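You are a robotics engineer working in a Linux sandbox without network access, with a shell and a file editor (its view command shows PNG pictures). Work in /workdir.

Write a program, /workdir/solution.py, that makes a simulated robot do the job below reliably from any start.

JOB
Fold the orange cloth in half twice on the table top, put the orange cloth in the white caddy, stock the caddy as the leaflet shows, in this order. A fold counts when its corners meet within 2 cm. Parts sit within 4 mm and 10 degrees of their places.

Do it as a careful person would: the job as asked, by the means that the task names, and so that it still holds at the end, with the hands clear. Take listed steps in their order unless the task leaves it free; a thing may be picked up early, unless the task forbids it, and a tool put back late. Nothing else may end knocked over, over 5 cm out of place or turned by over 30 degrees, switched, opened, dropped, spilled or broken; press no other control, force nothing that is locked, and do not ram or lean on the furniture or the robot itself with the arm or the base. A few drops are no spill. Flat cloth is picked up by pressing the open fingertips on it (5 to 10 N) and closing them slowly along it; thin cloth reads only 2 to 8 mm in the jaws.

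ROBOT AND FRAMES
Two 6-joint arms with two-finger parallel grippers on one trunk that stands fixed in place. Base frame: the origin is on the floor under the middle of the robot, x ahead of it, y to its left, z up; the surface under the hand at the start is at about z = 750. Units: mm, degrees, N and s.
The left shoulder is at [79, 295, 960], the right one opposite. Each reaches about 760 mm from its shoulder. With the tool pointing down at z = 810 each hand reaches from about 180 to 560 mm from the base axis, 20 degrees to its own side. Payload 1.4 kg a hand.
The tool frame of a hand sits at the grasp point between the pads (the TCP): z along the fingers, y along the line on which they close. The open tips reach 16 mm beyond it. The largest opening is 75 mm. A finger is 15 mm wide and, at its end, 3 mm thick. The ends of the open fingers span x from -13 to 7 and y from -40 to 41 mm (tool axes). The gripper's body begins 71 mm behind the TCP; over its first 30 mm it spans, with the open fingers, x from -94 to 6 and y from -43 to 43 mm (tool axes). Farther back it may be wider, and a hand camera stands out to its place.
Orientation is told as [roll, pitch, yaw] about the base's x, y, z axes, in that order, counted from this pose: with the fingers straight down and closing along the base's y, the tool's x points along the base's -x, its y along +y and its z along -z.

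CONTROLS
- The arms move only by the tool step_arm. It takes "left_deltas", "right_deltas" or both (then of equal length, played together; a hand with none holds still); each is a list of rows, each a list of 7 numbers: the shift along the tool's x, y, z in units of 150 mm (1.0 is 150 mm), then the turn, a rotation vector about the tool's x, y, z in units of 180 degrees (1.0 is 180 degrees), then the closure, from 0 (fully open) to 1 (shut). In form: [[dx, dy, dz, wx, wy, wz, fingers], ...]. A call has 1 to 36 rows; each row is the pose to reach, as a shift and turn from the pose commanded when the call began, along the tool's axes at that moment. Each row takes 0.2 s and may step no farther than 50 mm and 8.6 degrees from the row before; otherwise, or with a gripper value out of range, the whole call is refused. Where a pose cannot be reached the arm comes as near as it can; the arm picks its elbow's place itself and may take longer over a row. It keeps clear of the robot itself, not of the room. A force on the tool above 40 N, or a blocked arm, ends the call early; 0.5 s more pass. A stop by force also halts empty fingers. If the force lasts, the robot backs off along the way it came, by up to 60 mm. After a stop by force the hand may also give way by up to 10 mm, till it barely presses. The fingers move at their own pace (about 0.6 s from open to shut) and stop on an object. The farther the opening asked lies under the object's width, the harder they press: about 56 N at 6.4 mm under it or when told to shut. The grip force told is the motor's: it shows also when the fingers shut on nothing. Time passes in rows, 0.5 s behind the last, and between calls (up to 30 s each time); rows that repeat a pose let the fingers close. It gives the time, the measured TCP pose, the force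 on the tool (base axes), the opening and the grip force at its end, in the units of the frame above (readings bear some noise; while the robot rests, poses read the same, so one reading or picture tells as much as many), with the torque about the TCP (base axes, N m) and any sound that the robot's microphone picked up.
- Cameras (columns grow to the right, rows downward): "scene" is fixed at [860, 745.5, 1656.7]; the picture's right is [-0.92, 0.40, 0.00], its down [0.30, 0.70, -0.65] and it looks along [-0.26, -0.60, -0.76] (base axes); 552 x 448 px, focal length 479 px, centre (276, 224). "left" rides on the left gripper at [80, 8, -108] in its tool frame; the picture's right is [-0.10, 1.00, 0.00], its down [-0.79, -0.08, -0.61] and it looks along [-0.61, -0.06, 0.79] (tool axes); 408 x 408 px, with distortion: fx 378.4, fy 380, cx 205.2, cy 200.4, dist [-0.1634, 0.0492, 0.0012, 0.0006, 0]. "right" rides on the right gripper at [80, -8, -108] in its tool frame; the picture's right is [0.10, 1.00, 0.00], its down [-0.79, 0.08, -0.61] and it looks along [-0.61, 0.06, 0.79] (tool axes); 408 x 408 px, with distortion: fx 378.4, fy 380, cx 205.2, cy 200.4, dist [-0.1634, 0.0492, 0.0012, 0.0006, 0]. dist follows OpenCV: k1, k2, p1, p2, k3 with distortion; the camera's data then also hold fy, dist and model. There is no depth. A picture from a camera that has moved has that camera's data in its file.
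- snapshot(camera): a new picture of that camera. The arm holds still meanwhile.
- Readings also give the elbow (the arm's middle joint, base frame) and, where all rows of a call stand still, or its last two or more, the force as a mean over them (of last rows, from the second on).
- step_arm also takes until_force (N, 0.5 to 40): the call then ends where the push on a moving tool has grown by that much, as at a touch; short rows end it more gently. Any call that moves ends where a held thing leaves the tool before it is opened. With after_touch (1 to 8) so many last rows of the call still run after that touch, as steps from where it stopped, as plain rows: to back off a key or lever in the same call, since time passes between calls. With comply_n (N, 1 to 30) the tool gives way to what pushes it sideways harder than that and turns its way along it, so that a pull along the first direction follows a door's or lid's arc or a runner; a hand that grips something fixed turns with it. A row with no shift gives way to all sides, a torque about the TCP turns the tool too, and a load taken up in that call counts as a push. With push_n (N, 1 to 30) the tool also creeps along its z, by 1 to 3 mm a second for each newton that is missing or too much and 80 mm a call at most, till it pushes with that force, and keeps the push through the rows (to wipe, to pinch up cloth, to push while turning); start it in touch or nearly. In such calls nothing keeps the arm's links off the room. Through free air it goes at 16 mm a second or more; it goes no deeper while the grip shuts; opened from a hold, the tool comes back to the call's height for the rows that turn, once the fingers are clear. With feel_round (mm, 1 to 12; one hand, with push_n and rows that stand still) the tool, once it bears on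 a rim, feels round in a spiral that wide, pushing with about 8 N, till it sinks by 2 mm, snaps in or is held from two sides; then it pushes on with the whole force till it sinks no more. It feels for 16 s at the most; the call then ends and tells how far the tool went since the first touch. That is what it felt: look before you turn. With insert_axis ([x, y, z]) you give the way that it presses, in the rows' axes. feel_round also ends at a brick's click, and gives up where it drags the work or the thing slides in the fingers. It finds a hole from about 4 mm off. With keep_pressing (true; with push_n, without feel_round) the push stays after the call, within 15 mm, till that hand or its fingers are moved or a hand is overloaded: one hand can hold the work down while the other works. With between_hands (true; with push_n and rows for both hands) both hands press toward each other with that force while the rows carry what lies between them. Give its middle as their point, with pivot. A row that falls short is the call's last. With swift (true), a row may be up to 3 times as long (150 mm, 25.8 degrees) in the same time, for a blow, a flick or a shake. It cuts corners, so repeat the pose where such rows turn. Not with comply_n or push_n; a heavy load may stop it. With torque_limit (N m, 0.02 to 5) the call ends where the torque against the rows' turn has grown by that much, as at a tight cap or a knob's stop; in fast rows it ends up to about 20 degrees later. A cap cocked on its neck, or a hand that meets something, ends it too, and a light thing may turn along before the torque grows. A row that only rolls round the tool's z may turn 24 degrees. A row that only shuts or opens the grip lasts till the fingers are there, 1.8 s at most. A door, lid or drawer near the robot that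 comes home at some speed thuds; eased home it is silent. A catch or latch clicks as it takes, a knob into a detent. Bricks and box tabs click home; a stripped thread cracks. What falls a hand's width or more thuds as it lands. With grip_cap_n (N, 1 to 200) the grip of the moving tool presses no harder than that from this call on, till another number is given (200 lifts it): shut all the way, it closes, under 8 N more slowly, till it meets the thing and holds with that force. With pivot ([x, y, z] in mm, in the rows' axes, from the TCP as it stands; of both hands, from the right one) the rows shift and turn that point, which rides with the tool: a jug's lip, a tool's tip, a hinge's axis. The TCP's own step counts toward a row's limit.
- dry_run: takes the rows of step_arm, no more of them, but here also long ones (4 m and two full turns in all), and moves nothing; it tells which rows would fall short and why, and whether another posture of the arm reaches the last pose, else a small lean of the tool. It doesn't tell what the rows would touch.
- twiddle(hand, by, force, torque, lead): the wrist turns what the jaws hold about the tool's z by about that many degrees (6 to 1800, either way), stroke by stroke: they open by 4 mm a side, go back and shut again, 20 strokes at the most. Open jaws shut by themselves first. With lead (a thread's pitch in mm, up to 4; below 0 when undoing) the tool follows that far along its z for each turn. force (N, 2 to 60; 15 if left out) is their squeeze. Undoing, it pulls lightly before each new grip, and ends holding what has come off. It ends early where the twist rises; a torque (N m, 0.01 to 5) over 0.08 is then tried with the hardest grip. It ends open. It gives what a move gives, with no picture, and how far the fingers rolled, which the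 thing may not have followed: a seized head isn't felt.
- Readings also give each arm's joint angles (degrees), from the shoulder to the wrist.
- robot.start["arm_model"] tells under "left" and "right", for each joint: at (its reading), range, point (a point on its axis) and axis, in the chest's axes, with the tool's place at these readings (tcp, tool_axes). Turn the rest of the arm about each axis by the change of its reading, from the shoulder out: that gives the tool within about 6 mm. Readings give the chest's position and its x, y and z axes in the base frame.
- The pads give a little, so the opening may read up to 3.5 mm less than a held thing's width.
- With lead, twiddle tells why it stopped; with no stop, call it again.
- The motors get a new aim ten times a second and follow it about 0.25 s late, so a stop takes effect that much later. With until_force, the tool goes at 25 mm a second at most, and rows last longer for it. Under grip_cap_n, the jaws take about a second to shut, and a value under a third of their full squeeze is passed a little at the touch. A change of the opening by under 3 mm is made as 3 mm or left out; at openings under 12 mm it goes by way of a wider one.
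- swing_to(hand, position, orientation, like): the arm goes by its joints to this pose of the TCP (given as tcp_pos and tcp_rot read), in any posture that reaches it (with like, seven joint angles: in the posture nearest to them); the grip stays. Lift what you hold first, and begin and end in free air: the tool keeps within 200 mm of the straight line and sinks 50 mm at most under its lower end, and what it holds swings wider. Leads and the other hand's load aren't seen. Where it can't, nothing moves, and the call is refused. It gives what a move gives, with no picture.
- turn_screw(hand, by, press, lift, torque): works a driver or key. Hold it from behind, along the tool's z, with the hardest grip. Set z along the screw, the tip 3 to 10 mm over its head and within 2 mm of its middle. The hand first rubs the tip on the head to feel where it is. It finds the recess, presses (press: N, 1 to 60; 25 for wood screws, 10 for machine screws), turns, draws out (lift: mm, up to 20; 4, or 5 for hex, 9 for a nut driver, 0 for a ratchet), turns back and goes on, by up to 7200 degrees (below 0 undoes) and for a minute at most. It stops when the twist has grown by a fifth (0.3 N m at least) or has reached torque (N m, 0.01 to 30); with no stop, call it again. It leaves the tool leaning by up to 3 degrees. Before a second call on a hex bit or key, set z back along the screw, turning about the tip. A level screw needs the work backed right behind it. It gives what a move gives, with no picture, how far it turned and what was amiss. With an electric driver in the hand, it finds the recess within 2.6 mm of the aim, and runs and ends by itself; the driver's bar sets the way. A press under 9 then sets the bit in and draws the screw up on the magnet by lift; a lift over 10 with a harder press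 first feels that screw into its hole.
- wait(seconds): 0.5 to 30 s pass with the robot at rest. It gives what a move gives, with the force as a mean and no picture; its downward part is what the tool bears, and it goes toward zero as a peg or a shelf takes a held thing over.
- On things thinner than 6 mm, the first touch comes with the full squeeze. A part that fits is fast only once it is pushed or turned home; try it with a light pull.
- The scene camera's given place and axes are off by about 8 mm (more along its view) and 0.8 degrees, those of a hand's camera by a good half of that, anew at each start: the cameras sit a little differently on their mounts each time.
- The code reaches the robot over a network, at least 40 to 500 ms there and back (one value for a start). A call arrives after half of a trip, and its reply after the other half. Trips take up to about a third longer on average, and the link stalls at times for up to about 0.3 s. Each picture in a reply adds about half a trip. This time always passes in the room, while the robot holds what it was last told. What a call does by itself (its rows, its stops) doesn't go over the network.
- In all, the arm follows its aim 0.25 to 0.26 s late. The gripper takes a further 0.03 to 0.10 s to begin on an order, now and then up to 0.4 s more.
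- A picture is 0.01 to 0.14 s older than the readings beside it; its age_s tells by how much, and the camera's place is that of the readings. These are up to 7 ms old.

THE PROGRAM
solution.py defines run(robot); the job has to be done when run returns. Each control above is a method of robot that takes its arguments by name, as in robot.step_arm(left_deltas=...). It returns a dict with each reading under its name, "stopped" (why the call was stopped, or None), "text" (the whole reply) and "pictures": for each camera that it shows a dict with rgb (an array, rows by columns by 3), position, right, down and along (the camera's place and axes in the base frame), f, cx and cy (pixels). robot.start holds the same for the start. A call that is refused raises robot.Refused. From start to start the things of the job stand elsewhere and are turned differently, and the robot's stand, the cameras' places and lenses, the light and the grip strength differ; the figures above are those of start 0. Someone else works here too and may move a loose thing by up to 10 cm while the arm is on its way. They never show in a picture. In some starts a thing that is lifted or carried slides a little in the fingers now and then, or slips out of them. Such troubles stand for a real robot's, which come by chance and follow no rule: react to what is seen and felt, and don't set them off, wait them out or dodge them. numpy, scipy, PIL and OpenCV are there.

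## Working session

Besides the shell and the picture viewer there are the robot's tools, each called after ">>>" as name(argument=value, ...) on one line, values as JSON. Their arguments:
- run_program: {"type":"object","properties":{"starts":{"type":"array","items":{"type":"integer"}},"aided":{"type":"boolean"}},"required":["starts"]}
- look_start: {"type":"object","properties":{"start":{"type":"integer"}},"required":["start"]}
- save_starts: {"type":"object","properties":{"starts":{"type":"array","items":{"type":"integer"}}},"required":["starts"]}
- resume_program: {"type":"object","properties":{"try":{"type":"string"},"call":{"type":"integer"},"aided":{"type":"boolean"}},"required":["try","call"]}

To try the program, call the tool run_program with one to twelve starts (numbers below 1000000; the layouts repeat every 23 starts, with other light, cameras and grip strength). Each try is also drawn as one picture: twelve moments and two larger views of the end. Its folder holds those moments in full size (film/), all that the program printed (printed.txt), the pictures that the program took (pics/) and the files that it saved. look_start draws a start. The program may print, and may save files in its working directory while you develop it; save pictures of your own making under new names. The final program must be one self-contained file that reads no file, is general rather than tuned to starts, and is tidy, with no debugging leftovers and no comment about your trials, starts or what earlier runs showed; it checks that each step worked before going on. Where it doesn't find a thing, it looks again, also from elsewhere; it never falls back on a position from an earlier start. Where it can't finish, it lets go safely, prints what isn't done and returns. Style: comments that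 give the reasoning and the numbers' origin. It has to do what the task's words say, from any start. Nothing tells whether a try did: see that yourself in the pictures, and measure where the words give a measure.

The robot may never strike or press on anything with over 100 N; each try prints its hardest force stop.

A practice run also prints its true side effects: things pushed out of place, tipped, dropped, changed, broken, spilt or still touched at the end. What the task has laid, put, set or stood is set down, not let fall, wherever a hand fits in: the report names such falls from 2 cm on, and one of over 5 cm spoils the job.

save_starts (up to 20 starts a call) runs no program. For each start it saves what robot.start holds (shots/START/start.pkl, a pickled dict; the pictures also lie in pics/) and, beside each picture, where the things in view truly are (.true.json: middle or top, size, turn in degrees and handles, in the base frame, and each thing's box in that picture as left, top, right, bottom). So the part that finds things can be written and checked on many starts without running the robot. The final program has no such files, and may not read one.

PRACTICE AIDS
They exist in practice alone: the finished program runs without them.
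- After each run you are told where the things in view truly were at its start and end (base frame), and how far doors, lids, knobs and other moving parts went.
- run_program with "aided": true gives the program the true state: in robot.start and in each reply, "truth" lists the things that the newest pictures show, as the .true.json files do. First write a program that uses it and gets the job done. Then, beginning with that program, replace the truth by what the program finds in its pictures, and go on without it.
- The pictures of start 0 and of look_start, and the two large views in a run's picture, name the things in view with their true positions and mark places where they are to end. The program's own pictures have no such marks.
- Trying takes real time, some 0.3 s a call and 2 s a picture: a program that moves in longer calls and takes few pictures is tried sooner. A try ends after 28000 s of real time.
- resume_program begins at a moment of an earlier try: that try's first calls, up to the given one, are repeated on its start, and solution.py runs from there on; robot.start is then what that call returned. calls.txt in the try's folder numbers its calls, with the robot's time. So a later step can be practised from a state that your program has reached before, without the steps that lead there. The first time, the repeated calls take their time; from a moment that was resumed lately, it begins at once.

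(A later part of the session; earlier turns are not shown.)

```bash
cd /workdir; wc -l src/*.py exp/*.py; cat mk.sh; cat src/10_geometry.py src/20_arm.py
```

```text
   167 src/10_geometry.py
   206 src/20_arm.py
   173 src/25_shape.py
   149 src/30_view.py
   132 src/40_caddy.py
   252 src/50_survey.py
   215 src/60_parts.py
   338 src/65_kit.py
   211 src/80_stock.py
    26 exp/base0.py
    75 exp/base1.py
    77 exp/c2.py
   115 exp/cl.py
    73 exp/common.py
    52 exp/dbg.py
    20 exp/e1.py
    40 exp/e10.py
    31 exp/e11.py
     5 exp/e12.py
    27 exp/e13.py
    12 exp/e14.py
    21 exp/e2.py
    39 exp/e3.py
    63 exp/e4.py
    72 exp/e5.py
    21 exp/e6.py
    29 exp/e7.py
    36 exp/e8.py
    31 exp/e9.py
    33 exp/fakes.py
    24 exp/o1.py
    34 exp/s1.py
     8 exp/tail.py
     1 exp/v.py
  2808 total
#!/bin/bash
# mk.sh [exp/file.py] : tmp/sol.py = all modules + debug helpers (+ experiment); tmp/lib.py = modules alone
cat src/*.py > tmp/lib.py
cat src/*.py exp/dbg.py $@ exp/tail.py > tmp/sol.py
import copy

import cv2
import numpy as np
from scipy.optimize import least_squares
from scipy.spatial.transform import Rotation

# ------------------------------------------------------------------ geometry

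TABLE_Z = 750.0
X, Y, Z = np.eye(3)
FINGERS_DOWN = np.diag([-1.0, 1.0, -1.0])    # the tool's axes at roll = pitch = yaw = 0


def vec(*values):
    return np.array(values, float)


def norm(v):
    return np.linalg.norm(v, axis=-1)


def unit(v):
    return v / (norm(v)[..., None] + 1e-12)


def at_height(p, z):
    return vec(p[0], p[1], z)


def heading(v):
    return np.degrees(np.arctan2(v[..., 1], v[..., 0]))


def toward(deg):
    return about(Z, deg)[..., 0]


def wrap(deg, period=360.0):
    return (deg + period / 2) % period - period / 2


def grid(*ranges):
    """All combinations of the values, one per row."""
    return np.stack(np.meshgrid(*ranges, indexing="ij"), -1).reshape(-1, len(ranges)).astype(float)


def turn(rotvec):
    """Matrices of rotation vectors given in degrees."""
    rotvec = np.radians(np.asarray(rotvec, float))
    if rotvec.ndim == 1:
        return cv2.Rodrigues(rotvec)[0]
    return Rotation.from_rotvec(rotvec.reshape(-1, 3)).as_matrix().reshape(*rotvec.shape, 3)


def about(axis, deg):
    return turn(np.multiply.outer(deg, axis))


def turn_of(matrix):
    return Rotation.from_matrix(matrix).as_rotvec(degrees=True)


def tool(azimuth, tilt=0.0, roll=0.0):
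    """Tool axes with the fingers leaning by `tilt` toward `azimuth`, rolled about their length."""
    return about(Z, azimuth) @ about(-Y, tilt) @ about(Z, roll) @ FINGERS_DOWN


def from_rpy(rpy):
    return Rotation.from_euler("xyz", rpy, degrees=True).as_matrix() @ FINGERS_DOWN


def to_rpy(axes):
    return Rotation.from_matrix(axes @ FINGERS_DOWN).as_euler("xyz", degrees=True)


# A pose is (place, axes). Most functions here also take many poses at once, as a pair of arrays.

def compose(a, b):
    return a[0] + (a[1] @ b[0][..., None])[..., 0], a[1] @ b[1]


def relative(a, b):
    """Pose b as seen from pose a."""
    return (b[0] - a[0]) @ a[1], a[1].T @ b[1]


def carried(pose, points):
    """Where points are that ride with a pose."""
    return pose[0] + points @ pose[1].T


def shifted(pose, shift):
    return pose[0] + shift, pose[1]


def nudged(pose, change):
    """A pose shifted by change[:3] and turned by change[3:], both in the axes it is told in."""
    return pose[0] + change[:3], turn(change[3:]) @ pose[1]


def stacked(poses):
    return tuple(map(np.array, zip(*poses)))


def chosen(poses, index):
    return poses[0][index], poses[1][index]


def blend(a, b, share):
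    """The pose at `share` of the straight way from pose a to pose b."""
    return a[0] + share * (b[0] - a[0]), a[1] @ turn(share * turn_of(a[1].T @ b[1]))


def apart(a, b):
    """Distance in mm and angle in degrees between two poses."""
    return norm(a[0] - b[0]), np.degrees(np.arccos(np.clip(((a[1] * b[1]).sum() - 1) / 2, -1, 1)))


def jacobian(function, x, step=1e-3):
    here = function(x)
    return here, np.stack([(function(x + step * e) - here) / step for e in np.eye(len(x))], -1)


# The arm in closed form, with the lengths and ranges of robot.start["arm_model"]: a turret, three
# pitch joints in one upright plane, then a swing and a roll of the wrist.
TURRET = {"left": vec(60, 300, 960), "right": vec(60, -300, 960)}
SHOULDER_OUT, UPPER_ARM, FOREARM, WRIST_LINK, FOREARM_BEND = 20.0, 264.0, 252.2, 74.0, 13.76
WRIST_IN_TOOL = vec(-44, 0, -166.3)
# The elbow's lower bound keeps 10 degrees from the stretched arm, where it cannot be steered.
JOINT_LOW = vec(-140, -88, FOREARM_BEND + 10, -88, 2, -118)
JOINT_HIGH = vec(140, 118, 175, 88, 178, 118)


def links(q):
    """Unit vectors along the upper arm, the forearm and the wrist's link."""
    pitch = np.radians(np.cumsum(q[..., 1:4], -1) - vec(0, FOREARM_BEND, 0))[..., None]
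    return np.sin(pitch) * toward(q[..., 0])[..., None, :] + np.cos(pitch) * Z


def forward(side, q):
    wrist = TURRET[side] + SHOULDER_OUT * toward(q[..., 0]) + vec(UPPER_ARM, FOREARM, WRIST_LINK) @ links(q)
    axes = about(Z, q[..., 0]) @ about(Y, q[..., 1:4].sum(-1)) @ about(X, q[..., 4] - 90) @ about(Z, q[..., 5])
    return wrist - axes @ WRIST_IN_TOOL, axes


def inverse(side, pose):
    """Joint angles for a pose, elbow up. Beyond reach, the elbow's angle runs on below its bound."""
    wrist = pose[0] + pose[1] @ WRIST_IN_TOOL - TURRET[side]
    azimuth = heading(wrist)
    m = about(Z, -azimuth) @ pose[1]
    pitch = np.arctan2(m[..., 0, 2], m[..., 2, 2]) % (2 * np.pi)
    out = norm(wrist[..., :2]) - SHOULDER_OUT - WRIST_LINK * np.sin(pitch)
    up = wrist[..., 2] - WRIST_LINK * np.cos(pitch)
    c = (out ** 2 + up ** 2 - UPPER_ARM ** 2 - FOREARM ** 2) / (2 * UPPER_ARM * FOREARM)
    bend = np.where(c < 1, np.arccos(np.clip(c, -1, 1)), 1 - c)
    shoulder = np.arctan2(out, up) - np.arctan2(FOREARM * np.sin(bend), UPPER_ARM + FOREARM * np.cos(bend))
    shoulder, elbow = np.degrees(shoulder), np.degrees(bend) + FOREARM_BEND
    swing = 90 - np.degrees(np.arcsin(np.clip(m[..., 1, 2], -1, 1)))
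    roll = np.degrees(np.arctan2(m[..., 1, 0], m[..., 1, 1]))
    return np.stack([azimuth, shoulder, elbow, np.degrees(pitch) - shoulder - elbow, swing, roll], -1)


def joint_room(q):
    """Degrees left to each joint's nearer limit."""
    return np.minimum(q - JOINT_LOW, JOINT_HIGH - q)


# ------------------------------------------------------------------ moving the arms

class Trouble(Exception):
    """A step that cannot be carried out as planned."""


FULL_GAP = 75.0
ROW_MM, ROW_DEG, MAX_ROWS = 48.0, 8.3, 36    # just inside the limits of step_arm
# Friction lets each joint trail its command by about this many degrees. These are first guesses:
# every free move refines them.
JOINT_PLAY = vec(0.42, 1.1, 0.95, 0.9, 0.85, 0.85)
JOINT_GIVE = vec(0.5, 0.5, 0.42, 2.2, 3.5, 3.5)    # degrees per N m, from pressing on the table
# The gears' slack: a link stays this far behind its motor (measured with the hand cameras).
BACKLASH = vec(0.2, 0.07, 0.05, 0.05, 0.1, 0.1)
# Why the tool is not where it is read, each with its usual size: zero errors of the six joints
# (degrees), shift (mm) and turn of the tool, shift and turn of the arm's foot.
FLAW_SIZES = np.r_[0.6, 0.6, 0.9, 2.0, 1.6, 1.2, [2.5] * 3, 0.4, 0.4, 0.9, [3.0] * 3, 0.6, 0.6, 0.3]
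FLAW_GROUPS = [6, 9, 12, 15]


def flawed(side, q, flaws):
    joint, tool_shift, tool_turn, base_shift, base_turn = np.split(flaws, FLAW_GROUPS)
    place, axes = forward(side, q + joint)
    foot = turn(base_turn)
    return TURRET[side] + base_shift + (place + axes @ tool_shift - TURRET[side]) @ foot.T, foot @ axes @ turn(tool_turn)


def sample(ways, speed):
    """One pose per 0.2 s row along straight pieces through equally many poses per way, easing in and out."""
    spans = np.max([[max(mm / (0.2 * speed), deg / np.clip(0.06 * speed, 3, 7), 1e-3)
                     for mm, deg in map(apart, way[:-1], way[1:])] for way in ways], 0)
    marks = np.r_[0, np.cumsum(spans)]
    steps = np.r_[0.5, np.ones(int(np.ceil(marks[-1] - 1.3))), 0.55, 0.25] if marks[-1] > 1.3 else np.ones(2)
    where = np.interp(np.cumsum(steps) / steps.sum() * marks[-1], marks, np.arange(len(marks)))
    index = np.minimum(where.astype(int), len(marks) - 2)
    return [[blend(way[i], way[i + 1], w - i) for i, w in zip(index, where)] for way in ways]


class Arm:
    """One arm. Poses given to it and taken from it are true ones, not the motors' readings."""

    def __init__(self, robot, side):
        self.robot, self.side = robot, side
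        self.flaws = np.zeros(len(FLAW_SIZES))
        self.opening = FULL_GAP
        self.load = np.zeros((0, 4))    # what the hand holds, as balls in tool axes
        # Per joint: the middle and the half width of its play, their covariance, and the side of
        # the play (-1 to 1) that the command is on.
        self.play = np.c_[np.zeros(6), JOINT_PLAY]
        self.play_cov = np.tile(np.diag([0.05, 0.03]), (6, 1, 1))
        self.lead = np.zeros(6)
        self.take(robot.start)
        self.command = self.reading

    def take(self, reply):
        def get(name):
            return reply[f"{self.side}_{name}"]
        self.reading = vec(*get("tcp_pos")), from_rpy(get("tcp_rot"))
        self.force, self.gap = vec(*get("wrist_force")), get("finger_gap")

    @property
    def q(self):
        return inverse(self.side, self.reading)

    @property
    def pose(self):
        return flawed(self.side, self.q - BACKLASH * self.lead, self.flaws)

    def joints(self, pose):
        """The motor angles that truly give this pose."""
        joint, tool_shift, tool_turn, base_shift, base_turn = np.split(self.flaws, FLAW_GROUPS)
        back = turn(-base_turn)
        axes = back @ pose[1] @ turn(-tool_turn)
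        place = TURRET[self.side] + (pose[0] - TURRET[self.side] - base_shift) @ back.T - axes @ tool_shift
        return inverse(self.side, (place, axes)) - joint

    def bearing(self, point):
        return heading(point - TURRET[self.side])

    def commands(self, path):
        """The poses to command so that the joints, trailing by their play, follow the path."""
        middle, half = self.play.T
        self.lead = np.clip((inverse(self.side, self.command) - self.q - middle) / half, -1, 1)
        before, aims = self.q - BACKLASH * self.lead, []
        for pose, q in zip(path, self.joints(stacked(path))):
            if joint_room(q).min() < -4:
                raise Trouble(f"the {self.side} arm cannot reach {pose[0].round()}")
            self.lead = np.clip(self.lead + (q - before) / 0.1, -1, 1)
            aims.append(q + middle + self.lead * (half + BACKLASH))
            before = q
        return list(zip(*forward(self.side, np.array(aims))))

    def learn(self, q_before):
        """Kalman step: a joint that has just moved freely trails by one half of its play. One that
        sticks although it trails by more shows that the play is wider."""
        trail = inverse(self.side, self.command) - self.q
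        travel = abs(self.q - q_before)
        self.play_cov += np.eye(2) * 0.003 * min(1 + travel.max() / 8, 4)
        stuck = self.lead * (trail - self.play[:, 0]) > self.play[:, 1] + 0.2
        for j in np.flatnonzero(((travel > 0.2) | stuck) & (abs(self.lead) > 0.99)):
            h = vec(1, self.lead[j])
            # Stick and slip scatter it by 0.2 degrees; after a fast move the joint is still creeping.
            noise = 0.04 + (travel[j] / 25) ** 2
            gain = self.play_cov[j] @ h / (h @ self.play_cov[j] @ h + noise)
            self.play[j] += gain * (trail[j] - h @ self.play[j])
            self.play_cov[j] -= np.outer(gain, h @ self.play_cov[j])
        self.play[:, 1] = np.clip(self.play[:, 1], 0.4 * JOINT_PLAY, 2 * JOINT_PLAY)

    def row(self, command, opening):
        place, axes = self.command
        return np.r_[axes.T @ (command[0] - place) / 150, turn_of(axes.T @ command[1]) / 180,
                     1 - opening / FULL_GAP].tolist()

    def move(self, *poses, speed=200, opening=None, free=True, **options):
        """Goes through the poses at `speed` mm/s. Returns why it was stopped, or None."""
        if opening is not None:
            self.opening = opening
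        return glide({self: poses}, speed, free, **options)

    def arc(self, start, goal):
        """Poses on the way on which every joint turns evenly; it stays within reach if its ends do."""
        a, b = self.joints(start), self.joints(goal)
        return list(zip(*flawed(self.side, np.linspace(a, b, int(abs(b - a).max() / 5) + 2)[1:], self.flaws)))

    def settle(self, pose, within=1.0, tries=2):
        for _ in range(tries):
            mm, deg = apart(self.pose, pose)
            if mm < within and deg < 0.6 * within:
                break
            self.move(pose, speed=60)

    def relax(self):
        """Ends a push where the hand has got to, so that it does not spring on when it comes free."""
        self.move(self.pose, speed=60, free=False)

    def leaning(self, pose, point, force):
        """The pose to aim at so that the hand, held at `pose`, pushes with `force` at `point` (tool axes).
        Aiming straight into the table instead would make the soft wrist skid."""
        q = self.joints(pose)

        def place(q):
            return carried(flawed(self.side, q, self.flaws), point)

        torques = force @ jacobian(place, q)[1] * np.degrees(1e-3)
        return flawed(self.side, np.clip(q + JOINT_GIVE * torques, JOINT_LOW, JOINT_HIGH), self.flaws)

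    def swing(self, pose):
        """A move by the joints. Its aim is absolute, so it also makes the command known exactly."""
        q_before, q = self.q, self.joints(pose)
        self.lead = np.sign(q - q_before)
        command = forward(self.side, q + self.play[:, 0] + self.lead * self.play[:, 1])
        self.take(self.robot.swing_to(hand=self.side, position=command[0].tolist(),
                                      orientation=to_rpy(command[1]).tolist()))
        self.command = command
        self.learn(q_before)


def drive(paths, free=True, **options):
    """Plays equally long paths, given by arm. Returns why they were stopped, or None."""
    arms = list(paths)
    q_before = [arm.q for arm in arms]
    rows = [tuple(arm.command for arm in arms)]
    for goal in zip(*[arm.commands(paths[arm]) for arm in arms]):
        last = rows[-1]
        n = int(max(max(mm / ROW_MM, deg / ROW_DEG) for mm, deg in map(apart, last, goal))) + 1
        rows += [tuple(blend(a, b, k / n) for a, b in zip(last, goal)) for k in range(1, n + 1)]
    for first in range(1, len(rows), MAX_ROWS):
        part = rows[first:first + MAX_ROWS]
        deltas = {arm.side + "_deltas": [arm.row(r[i], arm.opening) for r in part] for i, arm in enumerate(arms)}
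        reply = arms[0].robot.step_arm(**deltas, **options)
        stopped = reply["stopped"] or ("out of reach" if "out of reach" in reply["text"] else None)
        for i, arm in enumerate(arms):
            arm.take(reply)
            arm.command = part[-1][i]
            if stopped and "measured one" in stopped:
                arm.command = arm.reading
            elif stopped:
                # The command then rests on the rows' way, level with the tool.
                way = [r[i] for r in rows[first - 1:first + MAX_ROWS]]
                way = [blend(a, b, s) for a, b in zip(way[:-1], way[1:]) for s in np.linspace(0, 1, 12)]
                arm.command = min(way, key=lambda pose: np.dot(apart(pose, arm.reading), (1, 0.3)))
                arm.play_cov[:, 0, 0] += 0.3
        if stopped:
            return stopped
    if free:
        for arm, q in zip(arms, q_before):
            arm.learn(q)
    return None


def glide(ways, speed, free=True, **options):
    """Takes each arm through its poses, all in step."""
    return drive(dict(zip(ways, sample([[arm.pose, *way] for arm, way in ways.items()], speed))), free, **options)


def grip(openings, **options):
    """Plays a row for each opening, given by arm, and leaves the arms' commands as they are."""
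    deltas = {arm.side + "_deltas": [arm.row(arm.command, o) for o in rows] for arm, rows in openings.items()}
    reply = next(iter(openings)).robot.step_arm(**deltas, **options)
    for arm, rows in openings.items():
        arm.take(reply)
        arm.opening = rows[-1]
        if reply["stopped"]:
            arm.command, arm.opening = arm.reading, np.clip(arm.gap, 0, FULL_GAP)
    return reply["stopped"]
```

```bash
cd /workdir; cat src/25_shape.py src/30_view.py
```

```text
# ------------------------------------------------------------------ keeping clear

# The hand as balls (x, y, z, radius) in tool axes, after pictures of it. For a finger, y counts
# outward from its pad.
FINGER_BALLS = np.array([(x, out, z, r) for z, out, r, xs in (
    (13, 1.5, 3, (-2, 4)), (0, 2, 4, (-13, -4, 4)), (-15, 3, 5, (-22, -9, 4)), (-32, 5, 7, (-32, -14, 4)),
    (-50, 9, 10, (-55, -35, -15, 3)), (-61, 12, 12, (-92, -72, -50, -25, 0))) for x in xs], float)
BODY_BALLS = np.array([*[(x, y, -78, 16) for x in (-80, -44, -8) for y in (-30, 0, 30)],
                       *[(-44, 0, z, 31) for z in (-105, -135, -165, -185)], (-82, 0, -100, 25),
                       *[(x, 0, -108, 8) for x in (0, 20, 40, 60)], (80, 0, -108, 24)], float)
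TIP_BALLS = 10    # so many of the first balls are the fingers' ends
FINGERTIPS = vec(2, 0, 16)
SIGHT = unit(vec(-0.42, 0, 0.91))    # tool axes: the middle of what the camera sees past the open fingers
# Where a hand waits: drawn back to its own side, out of the other's way and of the scene camera's view.
PARKED = {"left": (vec(230, 470, 1000), tool(20, 20)), "right": (vec(230, -470, 1000), tool(-20, 20))}


def body(arm, pose, gap):
    """The hand, its load and the forearm as balls in the base frame."""
    finger = FINGER_BALLS + vec(0, gap / 2, 0, 0)
    hand = np.vstack([np.stack([finger, finger * vec(1, -1, 1, 1)], 1).reshape(-1, 4), BODY_BALLS, arm.load])
    # Back from the wrist: one ball on its link and six along the forearm.
    back = np.array([(0, 0, 0.6 * WRIST_LINK), *[(0, s, WRIST_LINK) for s in range(0, 260, 50)]])
    forearm = (pose[0] + pose[1] @ WRIST_IN_TOOL)[..., None, :] - back @ links(inverse(arm.side, pose))
    centres = np.concatenate([pose[0][..., None, :] + hand[:, :3] @ pose[1].swapaxes(-1, -2), forearm], -2)
    radii = np.broadcast_to(np.r_[hand[:, 3], [40] * len(back)], centres.shape[:-1])
    return np.concatenate([centres, radii[..., None]], -1)


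def clearance(balls, others):
    """For each ball, the air between it and the nearest of the others."""
    a, b = balls[..., :3], others[..., :3]
    squares = (a * a).sum(-1)[..., None] + (b * b).sum(-1)[..., None, :] - 2 * a @ b.swapaxes(-1, -2)
    return (np.sqrt(np.maximum(squares, 0)) - others[..., None, :, 3]).min(-1) - balls[..., 3]


def box(pose, xs, ys, zs):
    """A box over these ranges in a pose's frame, as its middle's pose and its half sizes."""
    low, high = np.array([xs, ys, zs], float).T
    return (carried(pose, (low + high) / 2), pose[1]), (high - low) / 2


def off_box(balls, pose, half):
    beyond = abs((balls[..., :3] - pose[0]) @ pose[1]) - half
    return norm(np.maximum(beyond, 0)) + np.minimum(beyond.max(-1), 0) - balls[..., 3]


def placed(point, axes, anchor=FINGERTIPS):
    """The pose with these axes that brings `anchor` (tool axes) to `point`."""
    place = point - (axes @ anchor[..., None])[..., 0]
    return place, np.broadcast_to(axes, (*place.shape, 3))


def fingertips(arm):
    return carried(arm.pose, FINGERTIPS)


class Room:
    """What the hands keep clear of, by name: boxes, and things made of balls. Its frame has its origin
    on the table's near edge, x along that edge to the right and y into the table."""

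    def __init__(self, arms):
        self.arms, self.frame = arms, None
        base = np.zeros(3), np.eye(3)
        # The robot's beam and turrets reach as far as dry_run lets a hand come. Until the table has
        # been searched, the hands stay above bottle height.
        self.boxes = {"beam": [box(base, (-100, 167), (-440, 440), (755, 852))],
                      "unknown": [box(base, (0, 2000), (-2000, 2000), (0, TABLE_Z + 125))]}
        self.things = {"turrets": np.array([(*place[:2], z, 75) for place in TURRET.values() for z in (880, 940)])}

    def at(self, x, y, z=0.0):
        return carried(self.frame, np.stack(np.broadcast_arrays(x, y, z), -1))

    def local(self, points):
        return (points - self.frame[0]) @ self.frame[1]

    def other(self, arm):
        return next(other for other in self.arms.values() if other is not arm)

    def air(self, balls, but=()):
        """For each ball of a hand, the air around it. The fingers' ends may touch the table."""
        gaps = [clearance(balls, np.vstack([thing for name, thing in self.things.items() if name not in but]))]
        for name, boxes in self.boxes.items():
            for one in boxes if name not in but else ():
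                gaps.append(off_box(balls, *one))
                if name == "table":
                    gaps[-1] += 4    # its height is well known
                    gaps[-1][..., :TIP_BALLS] = 100
        return np.min(gaps, 0)

    def misfits(self, arm, pose, gap, but=(), margin=10):
        """By how much a pose comes too near to the joints' limits and to all that is not named in `but`."""
        balls, other = body(arm, pose, gap), self.other(arm)
        out = [6 - joint_room(arm.joints(pose)), (margin - self.air(balls, but)) / 3]
        if other.side not in but:
            out.append(crowding(balls, body(other, other.pose, other.gap)))
        return np.maximum(np.concatenate(out, -1), 0)

    def strain(self, *args, **options):
        return (self.misfits(*args, **options) ** 2).sum(-1)

    def contrive(self, wishes, gap, like=None, but=()):
        """Turns each hand as little as need be about its fingertips, so that it is within reach and
        clear. A wish is (point, axes) by arm. Returns the poses by arm."""
        but = (*but, *(arm.side for arm in wishes))

        def poses(x):
            return {arm: placed(point, axes @ turn(x[..., 3 * i:3 * i + 3]))
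                    for i, (arm, (point, axes)) in enumerate(wishes.items())}

        def misses(x):
            tried = poses(x)
            out = [x / 30, *[self.misfits(arm, pose, gap, but) for arm, pose in tried.items()]]
            if len(tried) == 2:
                out.append(crowding(*[body(arm, pose, gap) for arm, pose in tried.items()]))
            return np.concatenate(out, -1)

        def slope(step):
            tried = misses(start + step + 0.01 * np.eye(len(step) + 1, len(step), -1))
            return (tried[1:] - tried[0]).T / 0.01

        start = np.concatenate([turn_of(axes.T @ like[arm][1]) if like else np.zeros(3)
                                for arm, (_, axes) in wishes.items()])
        fit = least_squares(lambda step: misses(start + step), 0 * start, slope, x_scale=10, ftol=1e-3, max_nfev=25)
        return poses(start + fit.x)

    def route(self, arm, goal, but=()):
        """The clearest of the ways that rise, go over by the joints and come down, and its strain."""
        start, gap = arm.pose, max(arm.gap, arm.opening)
        ends = self.strain(arm, stacked([start, goal]), gap, but, margin=18).max()    # no way avoids these

        def rise(pose, height, back):
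            way = Z - back * pose[1][:, 2] * vec(1, 1, 0) - back * toward(arm.bearing(pose[0]))
            return [shifted(pose, h * way) for h in np.linspace(0, height, int(height / 25) + 1)]

        best = (np.inf, None, None)
        for up, down, back in sorted(grid(*[(0, 45, 95, 150, 210)] * 2, (0, 0.35)), key=lambda row: row @ (1, 1, 900)):
            detour = (up + down + 900 * back) / 150
            if best[0] < detour + 0.3:
                break
            first, last = rise(start, up, back), rise(goal, down, back)[::-1]
            way = [*first[1:], *arm.arc(first[-1], last[0]), *last[1:]]
            strains = self.strain(arm, stacked(way), gap, but, margin=18)
            # Going straight up or down beside a thing is safe at any distance, crossing is not.
            strain = max(strains.max() - ends, 0) + strains[len(first) - 1:-len(last)].sum()
            strain += 1000 * (joint_room(arm.joints(stacked(way))).min() < -3)
            best = min(best, (strain + detour, strain, way), key=lambda option: option[0])
        return best[2], best[1]

    def travel(self, arm, goal, but=(), opening=None, speed=230, ask=True):
        """Takes a hand through free air to a pose; an empty other hand that is in the way is parked."""
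        other = self.other(arm)
        way, strain = self.route(arm, goal, (*but, other.side))
        if crowding(body(arm, stacked(way), arm.gap), body(other, other.pose, other.gap)).any():
            if ask and not len(other.load):
                self.park(other, ask=False)
            way, strain = self.route(arm, goal, but)
        if strain > 300:
            raise Trouble(f"the {arm.side} hand has no clear way")
        stopped = arm.move(*way, speed=speed, opening=opening)
        if stopped:
            raise Trouble(f"the {arm.side} hand was stopped on its way: {stopped}")

    def park(self, arm, ask=True):
        if apart(arm.pose, PARKED[arm.side])[0] > 40:
            self.travel(arm, PARKED[arm.side], ask=ask)


def crowding(balls, others):
    """By how much two arms are too near. The robot's own check refuses moves from about 35 mm on."""
    return np.maximum(50 - clearance(balls, others), 0) / 4

# ------------------------------------------------------------------ pictures

def pick(image, spots):
    """The image's values at fractional pixel places (..., 2); zero outside it."""
    flat = spots.reshape(-1, 2).astype(np.float32)
    sheet = np.vstack([flat, np.zeros((1000 - len(flat) % 1000, 2), np.float32)]).reshape(-1, 1000, 2)
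    values = cv2.remap(image, sheet, None, cv2.INTER_LINEAR, borderMode=cv2.BORDER_CONSTANT)
    return values.reshape(-1, *image.shape[2:])[:len(flat)].reshape(spots.shape[:-1] + image.shape[2:])


def slopes(image, blur):
    smooth = cv2.GaussianBlur(image, (0, 0), blur)
    return cv2.Sobel(smooth, -1, 1, 0) / 8, cv2.Sobel(smooth, -1, 0, 1) / 8


class View:
    """A picture, its lens and the pose of its camera (axes: right, down, along)."""

    def __init__(self, picture):
        self.rgb = np.asarray(picture["rgb"])
        # The root makes edges in dark and in bright parts count alike.
        self.tone = np.sqrt(self.rgb.astype(np.float32) + 4)
        self.size = vec(*self.rgb.shape[1::-1])
        self.focal = vec(picture["f"], picture.get("fy", picture["f"]))
        self.centre = vec(picture["cx"], picture["cy"])
        self.dist = vec(*picture.get("dist", np.zeros(5)))
        self.pose = vec(*picture["position"]), np.array([picture[k] for k in ("right", "down", "along")], float).T
        self.clear = np.ones(self.rgb.shape[:2], np.float32)    # 0 where the hand is in the way

    def project(self, points, pose=None):
        place, axes = pose or self.pose
        p = (points - place) @ axes
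        x, y = np.moveaxis(p[..., :2] / np.maximum(p[..., 2:], 1e-3), -1, 0)
        x, y = np.clip(x, -1.2, 1.2), np.clip(y, -1.2, 1.2)      # the lens model holds only near the picture
        k1, k2, p1, p2 = self.dist[:4]
        r2 = x * x + y * y
        gain = 1 + k1 * r2 + k2 * r2 * r2
        return np.stack([x * gain + 2 * p1 * x * y + p2 * (r2 + 2 * x * x),
                         y * gain + p1 * (r2 + 2 * y * y) + 2 * p2 * x * y], -1) * self.focal + self.centre

    def rays(self, spots):
        ideal = (np.asarray(spots, float).reshape(-1, 1, 2) - self.centre) / self.focal
        flat = cv2.undistortPoints(ideal, np.eye(3), self.dist)[:, 0]
        return unit(np.c_[flat, np.ones(len(flat))] @ self.pose[1].T)

    def on_level(self, spots, z):
        rays = self.rays(spots)
        return self.pose[0] + rays * ((z - self.pose[0][2]) / np.minimum(rays[:, 2], -0.02))[:, None]

    def shows(self, spots):
        return pick(self.clear, spots) > 0.99

    def without(self, balls):
        """This view with the balls (x, y, z, radius) marked as being in the way."""
        view = copy.copy(self)
        view.clear = self.clear.copy()
        depths = (balls[:, :3] - self.pose[0]) @ self.pose[1][:, 2]
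        for spot, depth, radius in zip(self.project(balls[:, :3]), depths, balls[:, 3]):
            if depth > radius:
                cv2.circle(view.clear, spot.round().astype(int).tolist(), int(self.focal[0] * radius / depth) + 3, 0, -1)
        return view

    def across(self, points, tangents, pose=None):
        """Where edge points lie in the picture, and the unit steps across their edges there."""
        spots = self.project(points, pose)
        along = unit(self.project(points + 0.1 * tangents, pose) - spots)
        return spots, np.c_[along[:, 1], -along[:, 0]]

    def edges(self, image, spots, steps, reach, strength):
        """The strongest edge within `reach` pixels of each spot, and a weight from 0 to 1 for it.
        `strength` rates the image's slope along the step; 1 stands for a clear edge."""
        offsets = np.arange(-reach - 0.5, reach + 0.51, 0.25)
        profile = pick(image, spots[:, None] + steps[:, None] * offsets[:, None])
        rating = strength(profile[:, 4:] - profile[:, :-4])
        best = rating.argmax(1)
        found = spots + steps * offsets[best + 2][:, None]
        inside = (best > 0) & (best < rating.shape[1] - 1) & self.shows(found - 2 * steps) & self.shows(found + 2 * steps)
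        return found, np.clip(rating.max(1), 0, 1) * inside


def robust_fit(misses, x, scale, prior=None, rounds=4):
    """Gauss-Newton with Cauchy weights. Returns x, the last misses and the information matrix."""
    for _ in range(rounds):
        miss, slope = jacobian(misses, x)
        weight = 1 / (1 + (miss / scale) ** 2)
        information = slope.T @ (slope * weight[:, None]) + 1e-6 * np.eye(len(x))
        pull = slope.T @ (weight * miss)
        if prior is not None:
            middle, spread = prior
            information, pull = information + np.diag(spread ** -2.0), pull + (x - middle) * spread ** -2.0
        x = x - np.linalg.solve(information, pull)
    return x, misses(x), information


# One finger's outline as the hand camera sees it, in tool axes; y counts outward from its pad.
FINGER_OUTLINE = vec((13, 17, -50), (9.5, 6, -14), (7, 2.7, 16), (7, 0, 16), (-4, 0, 16), (-18, 0, 0),
                     (-29.5, 0, -18), (-40.3, 0, -35))


def finger_outlines(gap):
    return [(FINGER_OUTLINE + gap / 2 * Y) * vec(1, side, 1) for side in (-1, 1)]


def stated_mount(robot, side):
    """The camera's pose in the tool frame as the robot states it."""
    tool_pose = vec(*robot.start[side + "_tcp_pos"]), from_rpy(robot.start[side + "_tcp_rot"])
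    place, axes = relative(tool_pose, View(robot.start["pictures"][side]).pose)
    return place, Rotation.from_matrix(axes).as_matrix()


def true_mount(views, mount):
    """The camera's pose in the tool frame, from the outline of the open fingers in its pictures."""
    points, tangents = [], []
    for outline in finger_outlines(FULL_GAP):
        for a, b, n, first in zip(outline[:-1], outline[1:], (8, 10, 1, 4, 5, 5, 5), (0.4, 0, 0, 0, 0, 0, 0)):
            points.append(a + (first + (1 - first) * (np.arange(n) + 0.5) / n)[:, None] * (b - a))
            tangents.append(np.tile(unit(b - a), (n, 1)))
    points, tangents = np.vstack(points), np.vstack(tangents)
    lens, axes = views[0], mount[1]
    steps = lens.across(points, tangents, mount)[1]
    # The mount may be off by 12 mm sideways and twice that along the view: try a grid first.
    shifts = grid(range(-12, 13), range(-12, 13), range(-24, 25, 2)) @ axes.T
    tried = lens.project(points - shifts[:, None], mount)
    score = 0
    for view in views[:3]:
        du, dv = slopes(view.tone, 2.0)
        score += np.minimum(norm(pick(du, tried) * steps[:, :1] + pick(dv, tried) * steps[:, 1:]), 0.5).sum(1)
    x = np.r_[shifts[score.argmax()], 0, 0, 0]
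    images = [cv2.GaussianBlur(view.tone, (0, 0), 0.9) for view in views]
    for reach in (4, 2.5, 2):
        spots, steps = lens.across(points, tangents, nudged(mount, x))
        found, weight = map(np.array, zip(*[lens.edges(image, spots, steps, reach, lambda d: norm(d) / 0.6)
                                            for image in images]))
        x = robust_fit(lambda x: (((lens.project(points, nudged(mount, x)) - found) * steps).sum(-1) * weight).ravel(),
                       x, 0.7, (np.zeros(6), np.r_[[20] * 3, [0.3 / np.sqrt(len(views))] * 3]))[0]
    return nudged(mount, x)


def hide_hand(view, mount, gap):
    """Marks the fingers and the gripper's body as not clear."""
    hidden = np.zeros(view.clear.shape, np.uint8)
    for outline, side in zip(finger_outlines(gap), (-1, 1)):
        ring = np.vstack([(13, side * (gap / 2 + 24), -66), outline, (-58, side * gap / 2, -62), (13, side * gap / 2, -66)])
        ring = np.vstack([np.linspace(a, b, 5) for a, b in zip(ring[:-1], ring[1:])])
        cv2.fillPoly(hidden, [view.project(ring, mount).round().astype(np.int32)], 1)
    hidden[int(view.project(vec(8, 0, -60), mount)[1]) - 10:] = 1
    view.clear = 1 - cv2.dilate(hidden, np.ones((7, 7))).astype(np.float32)
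```

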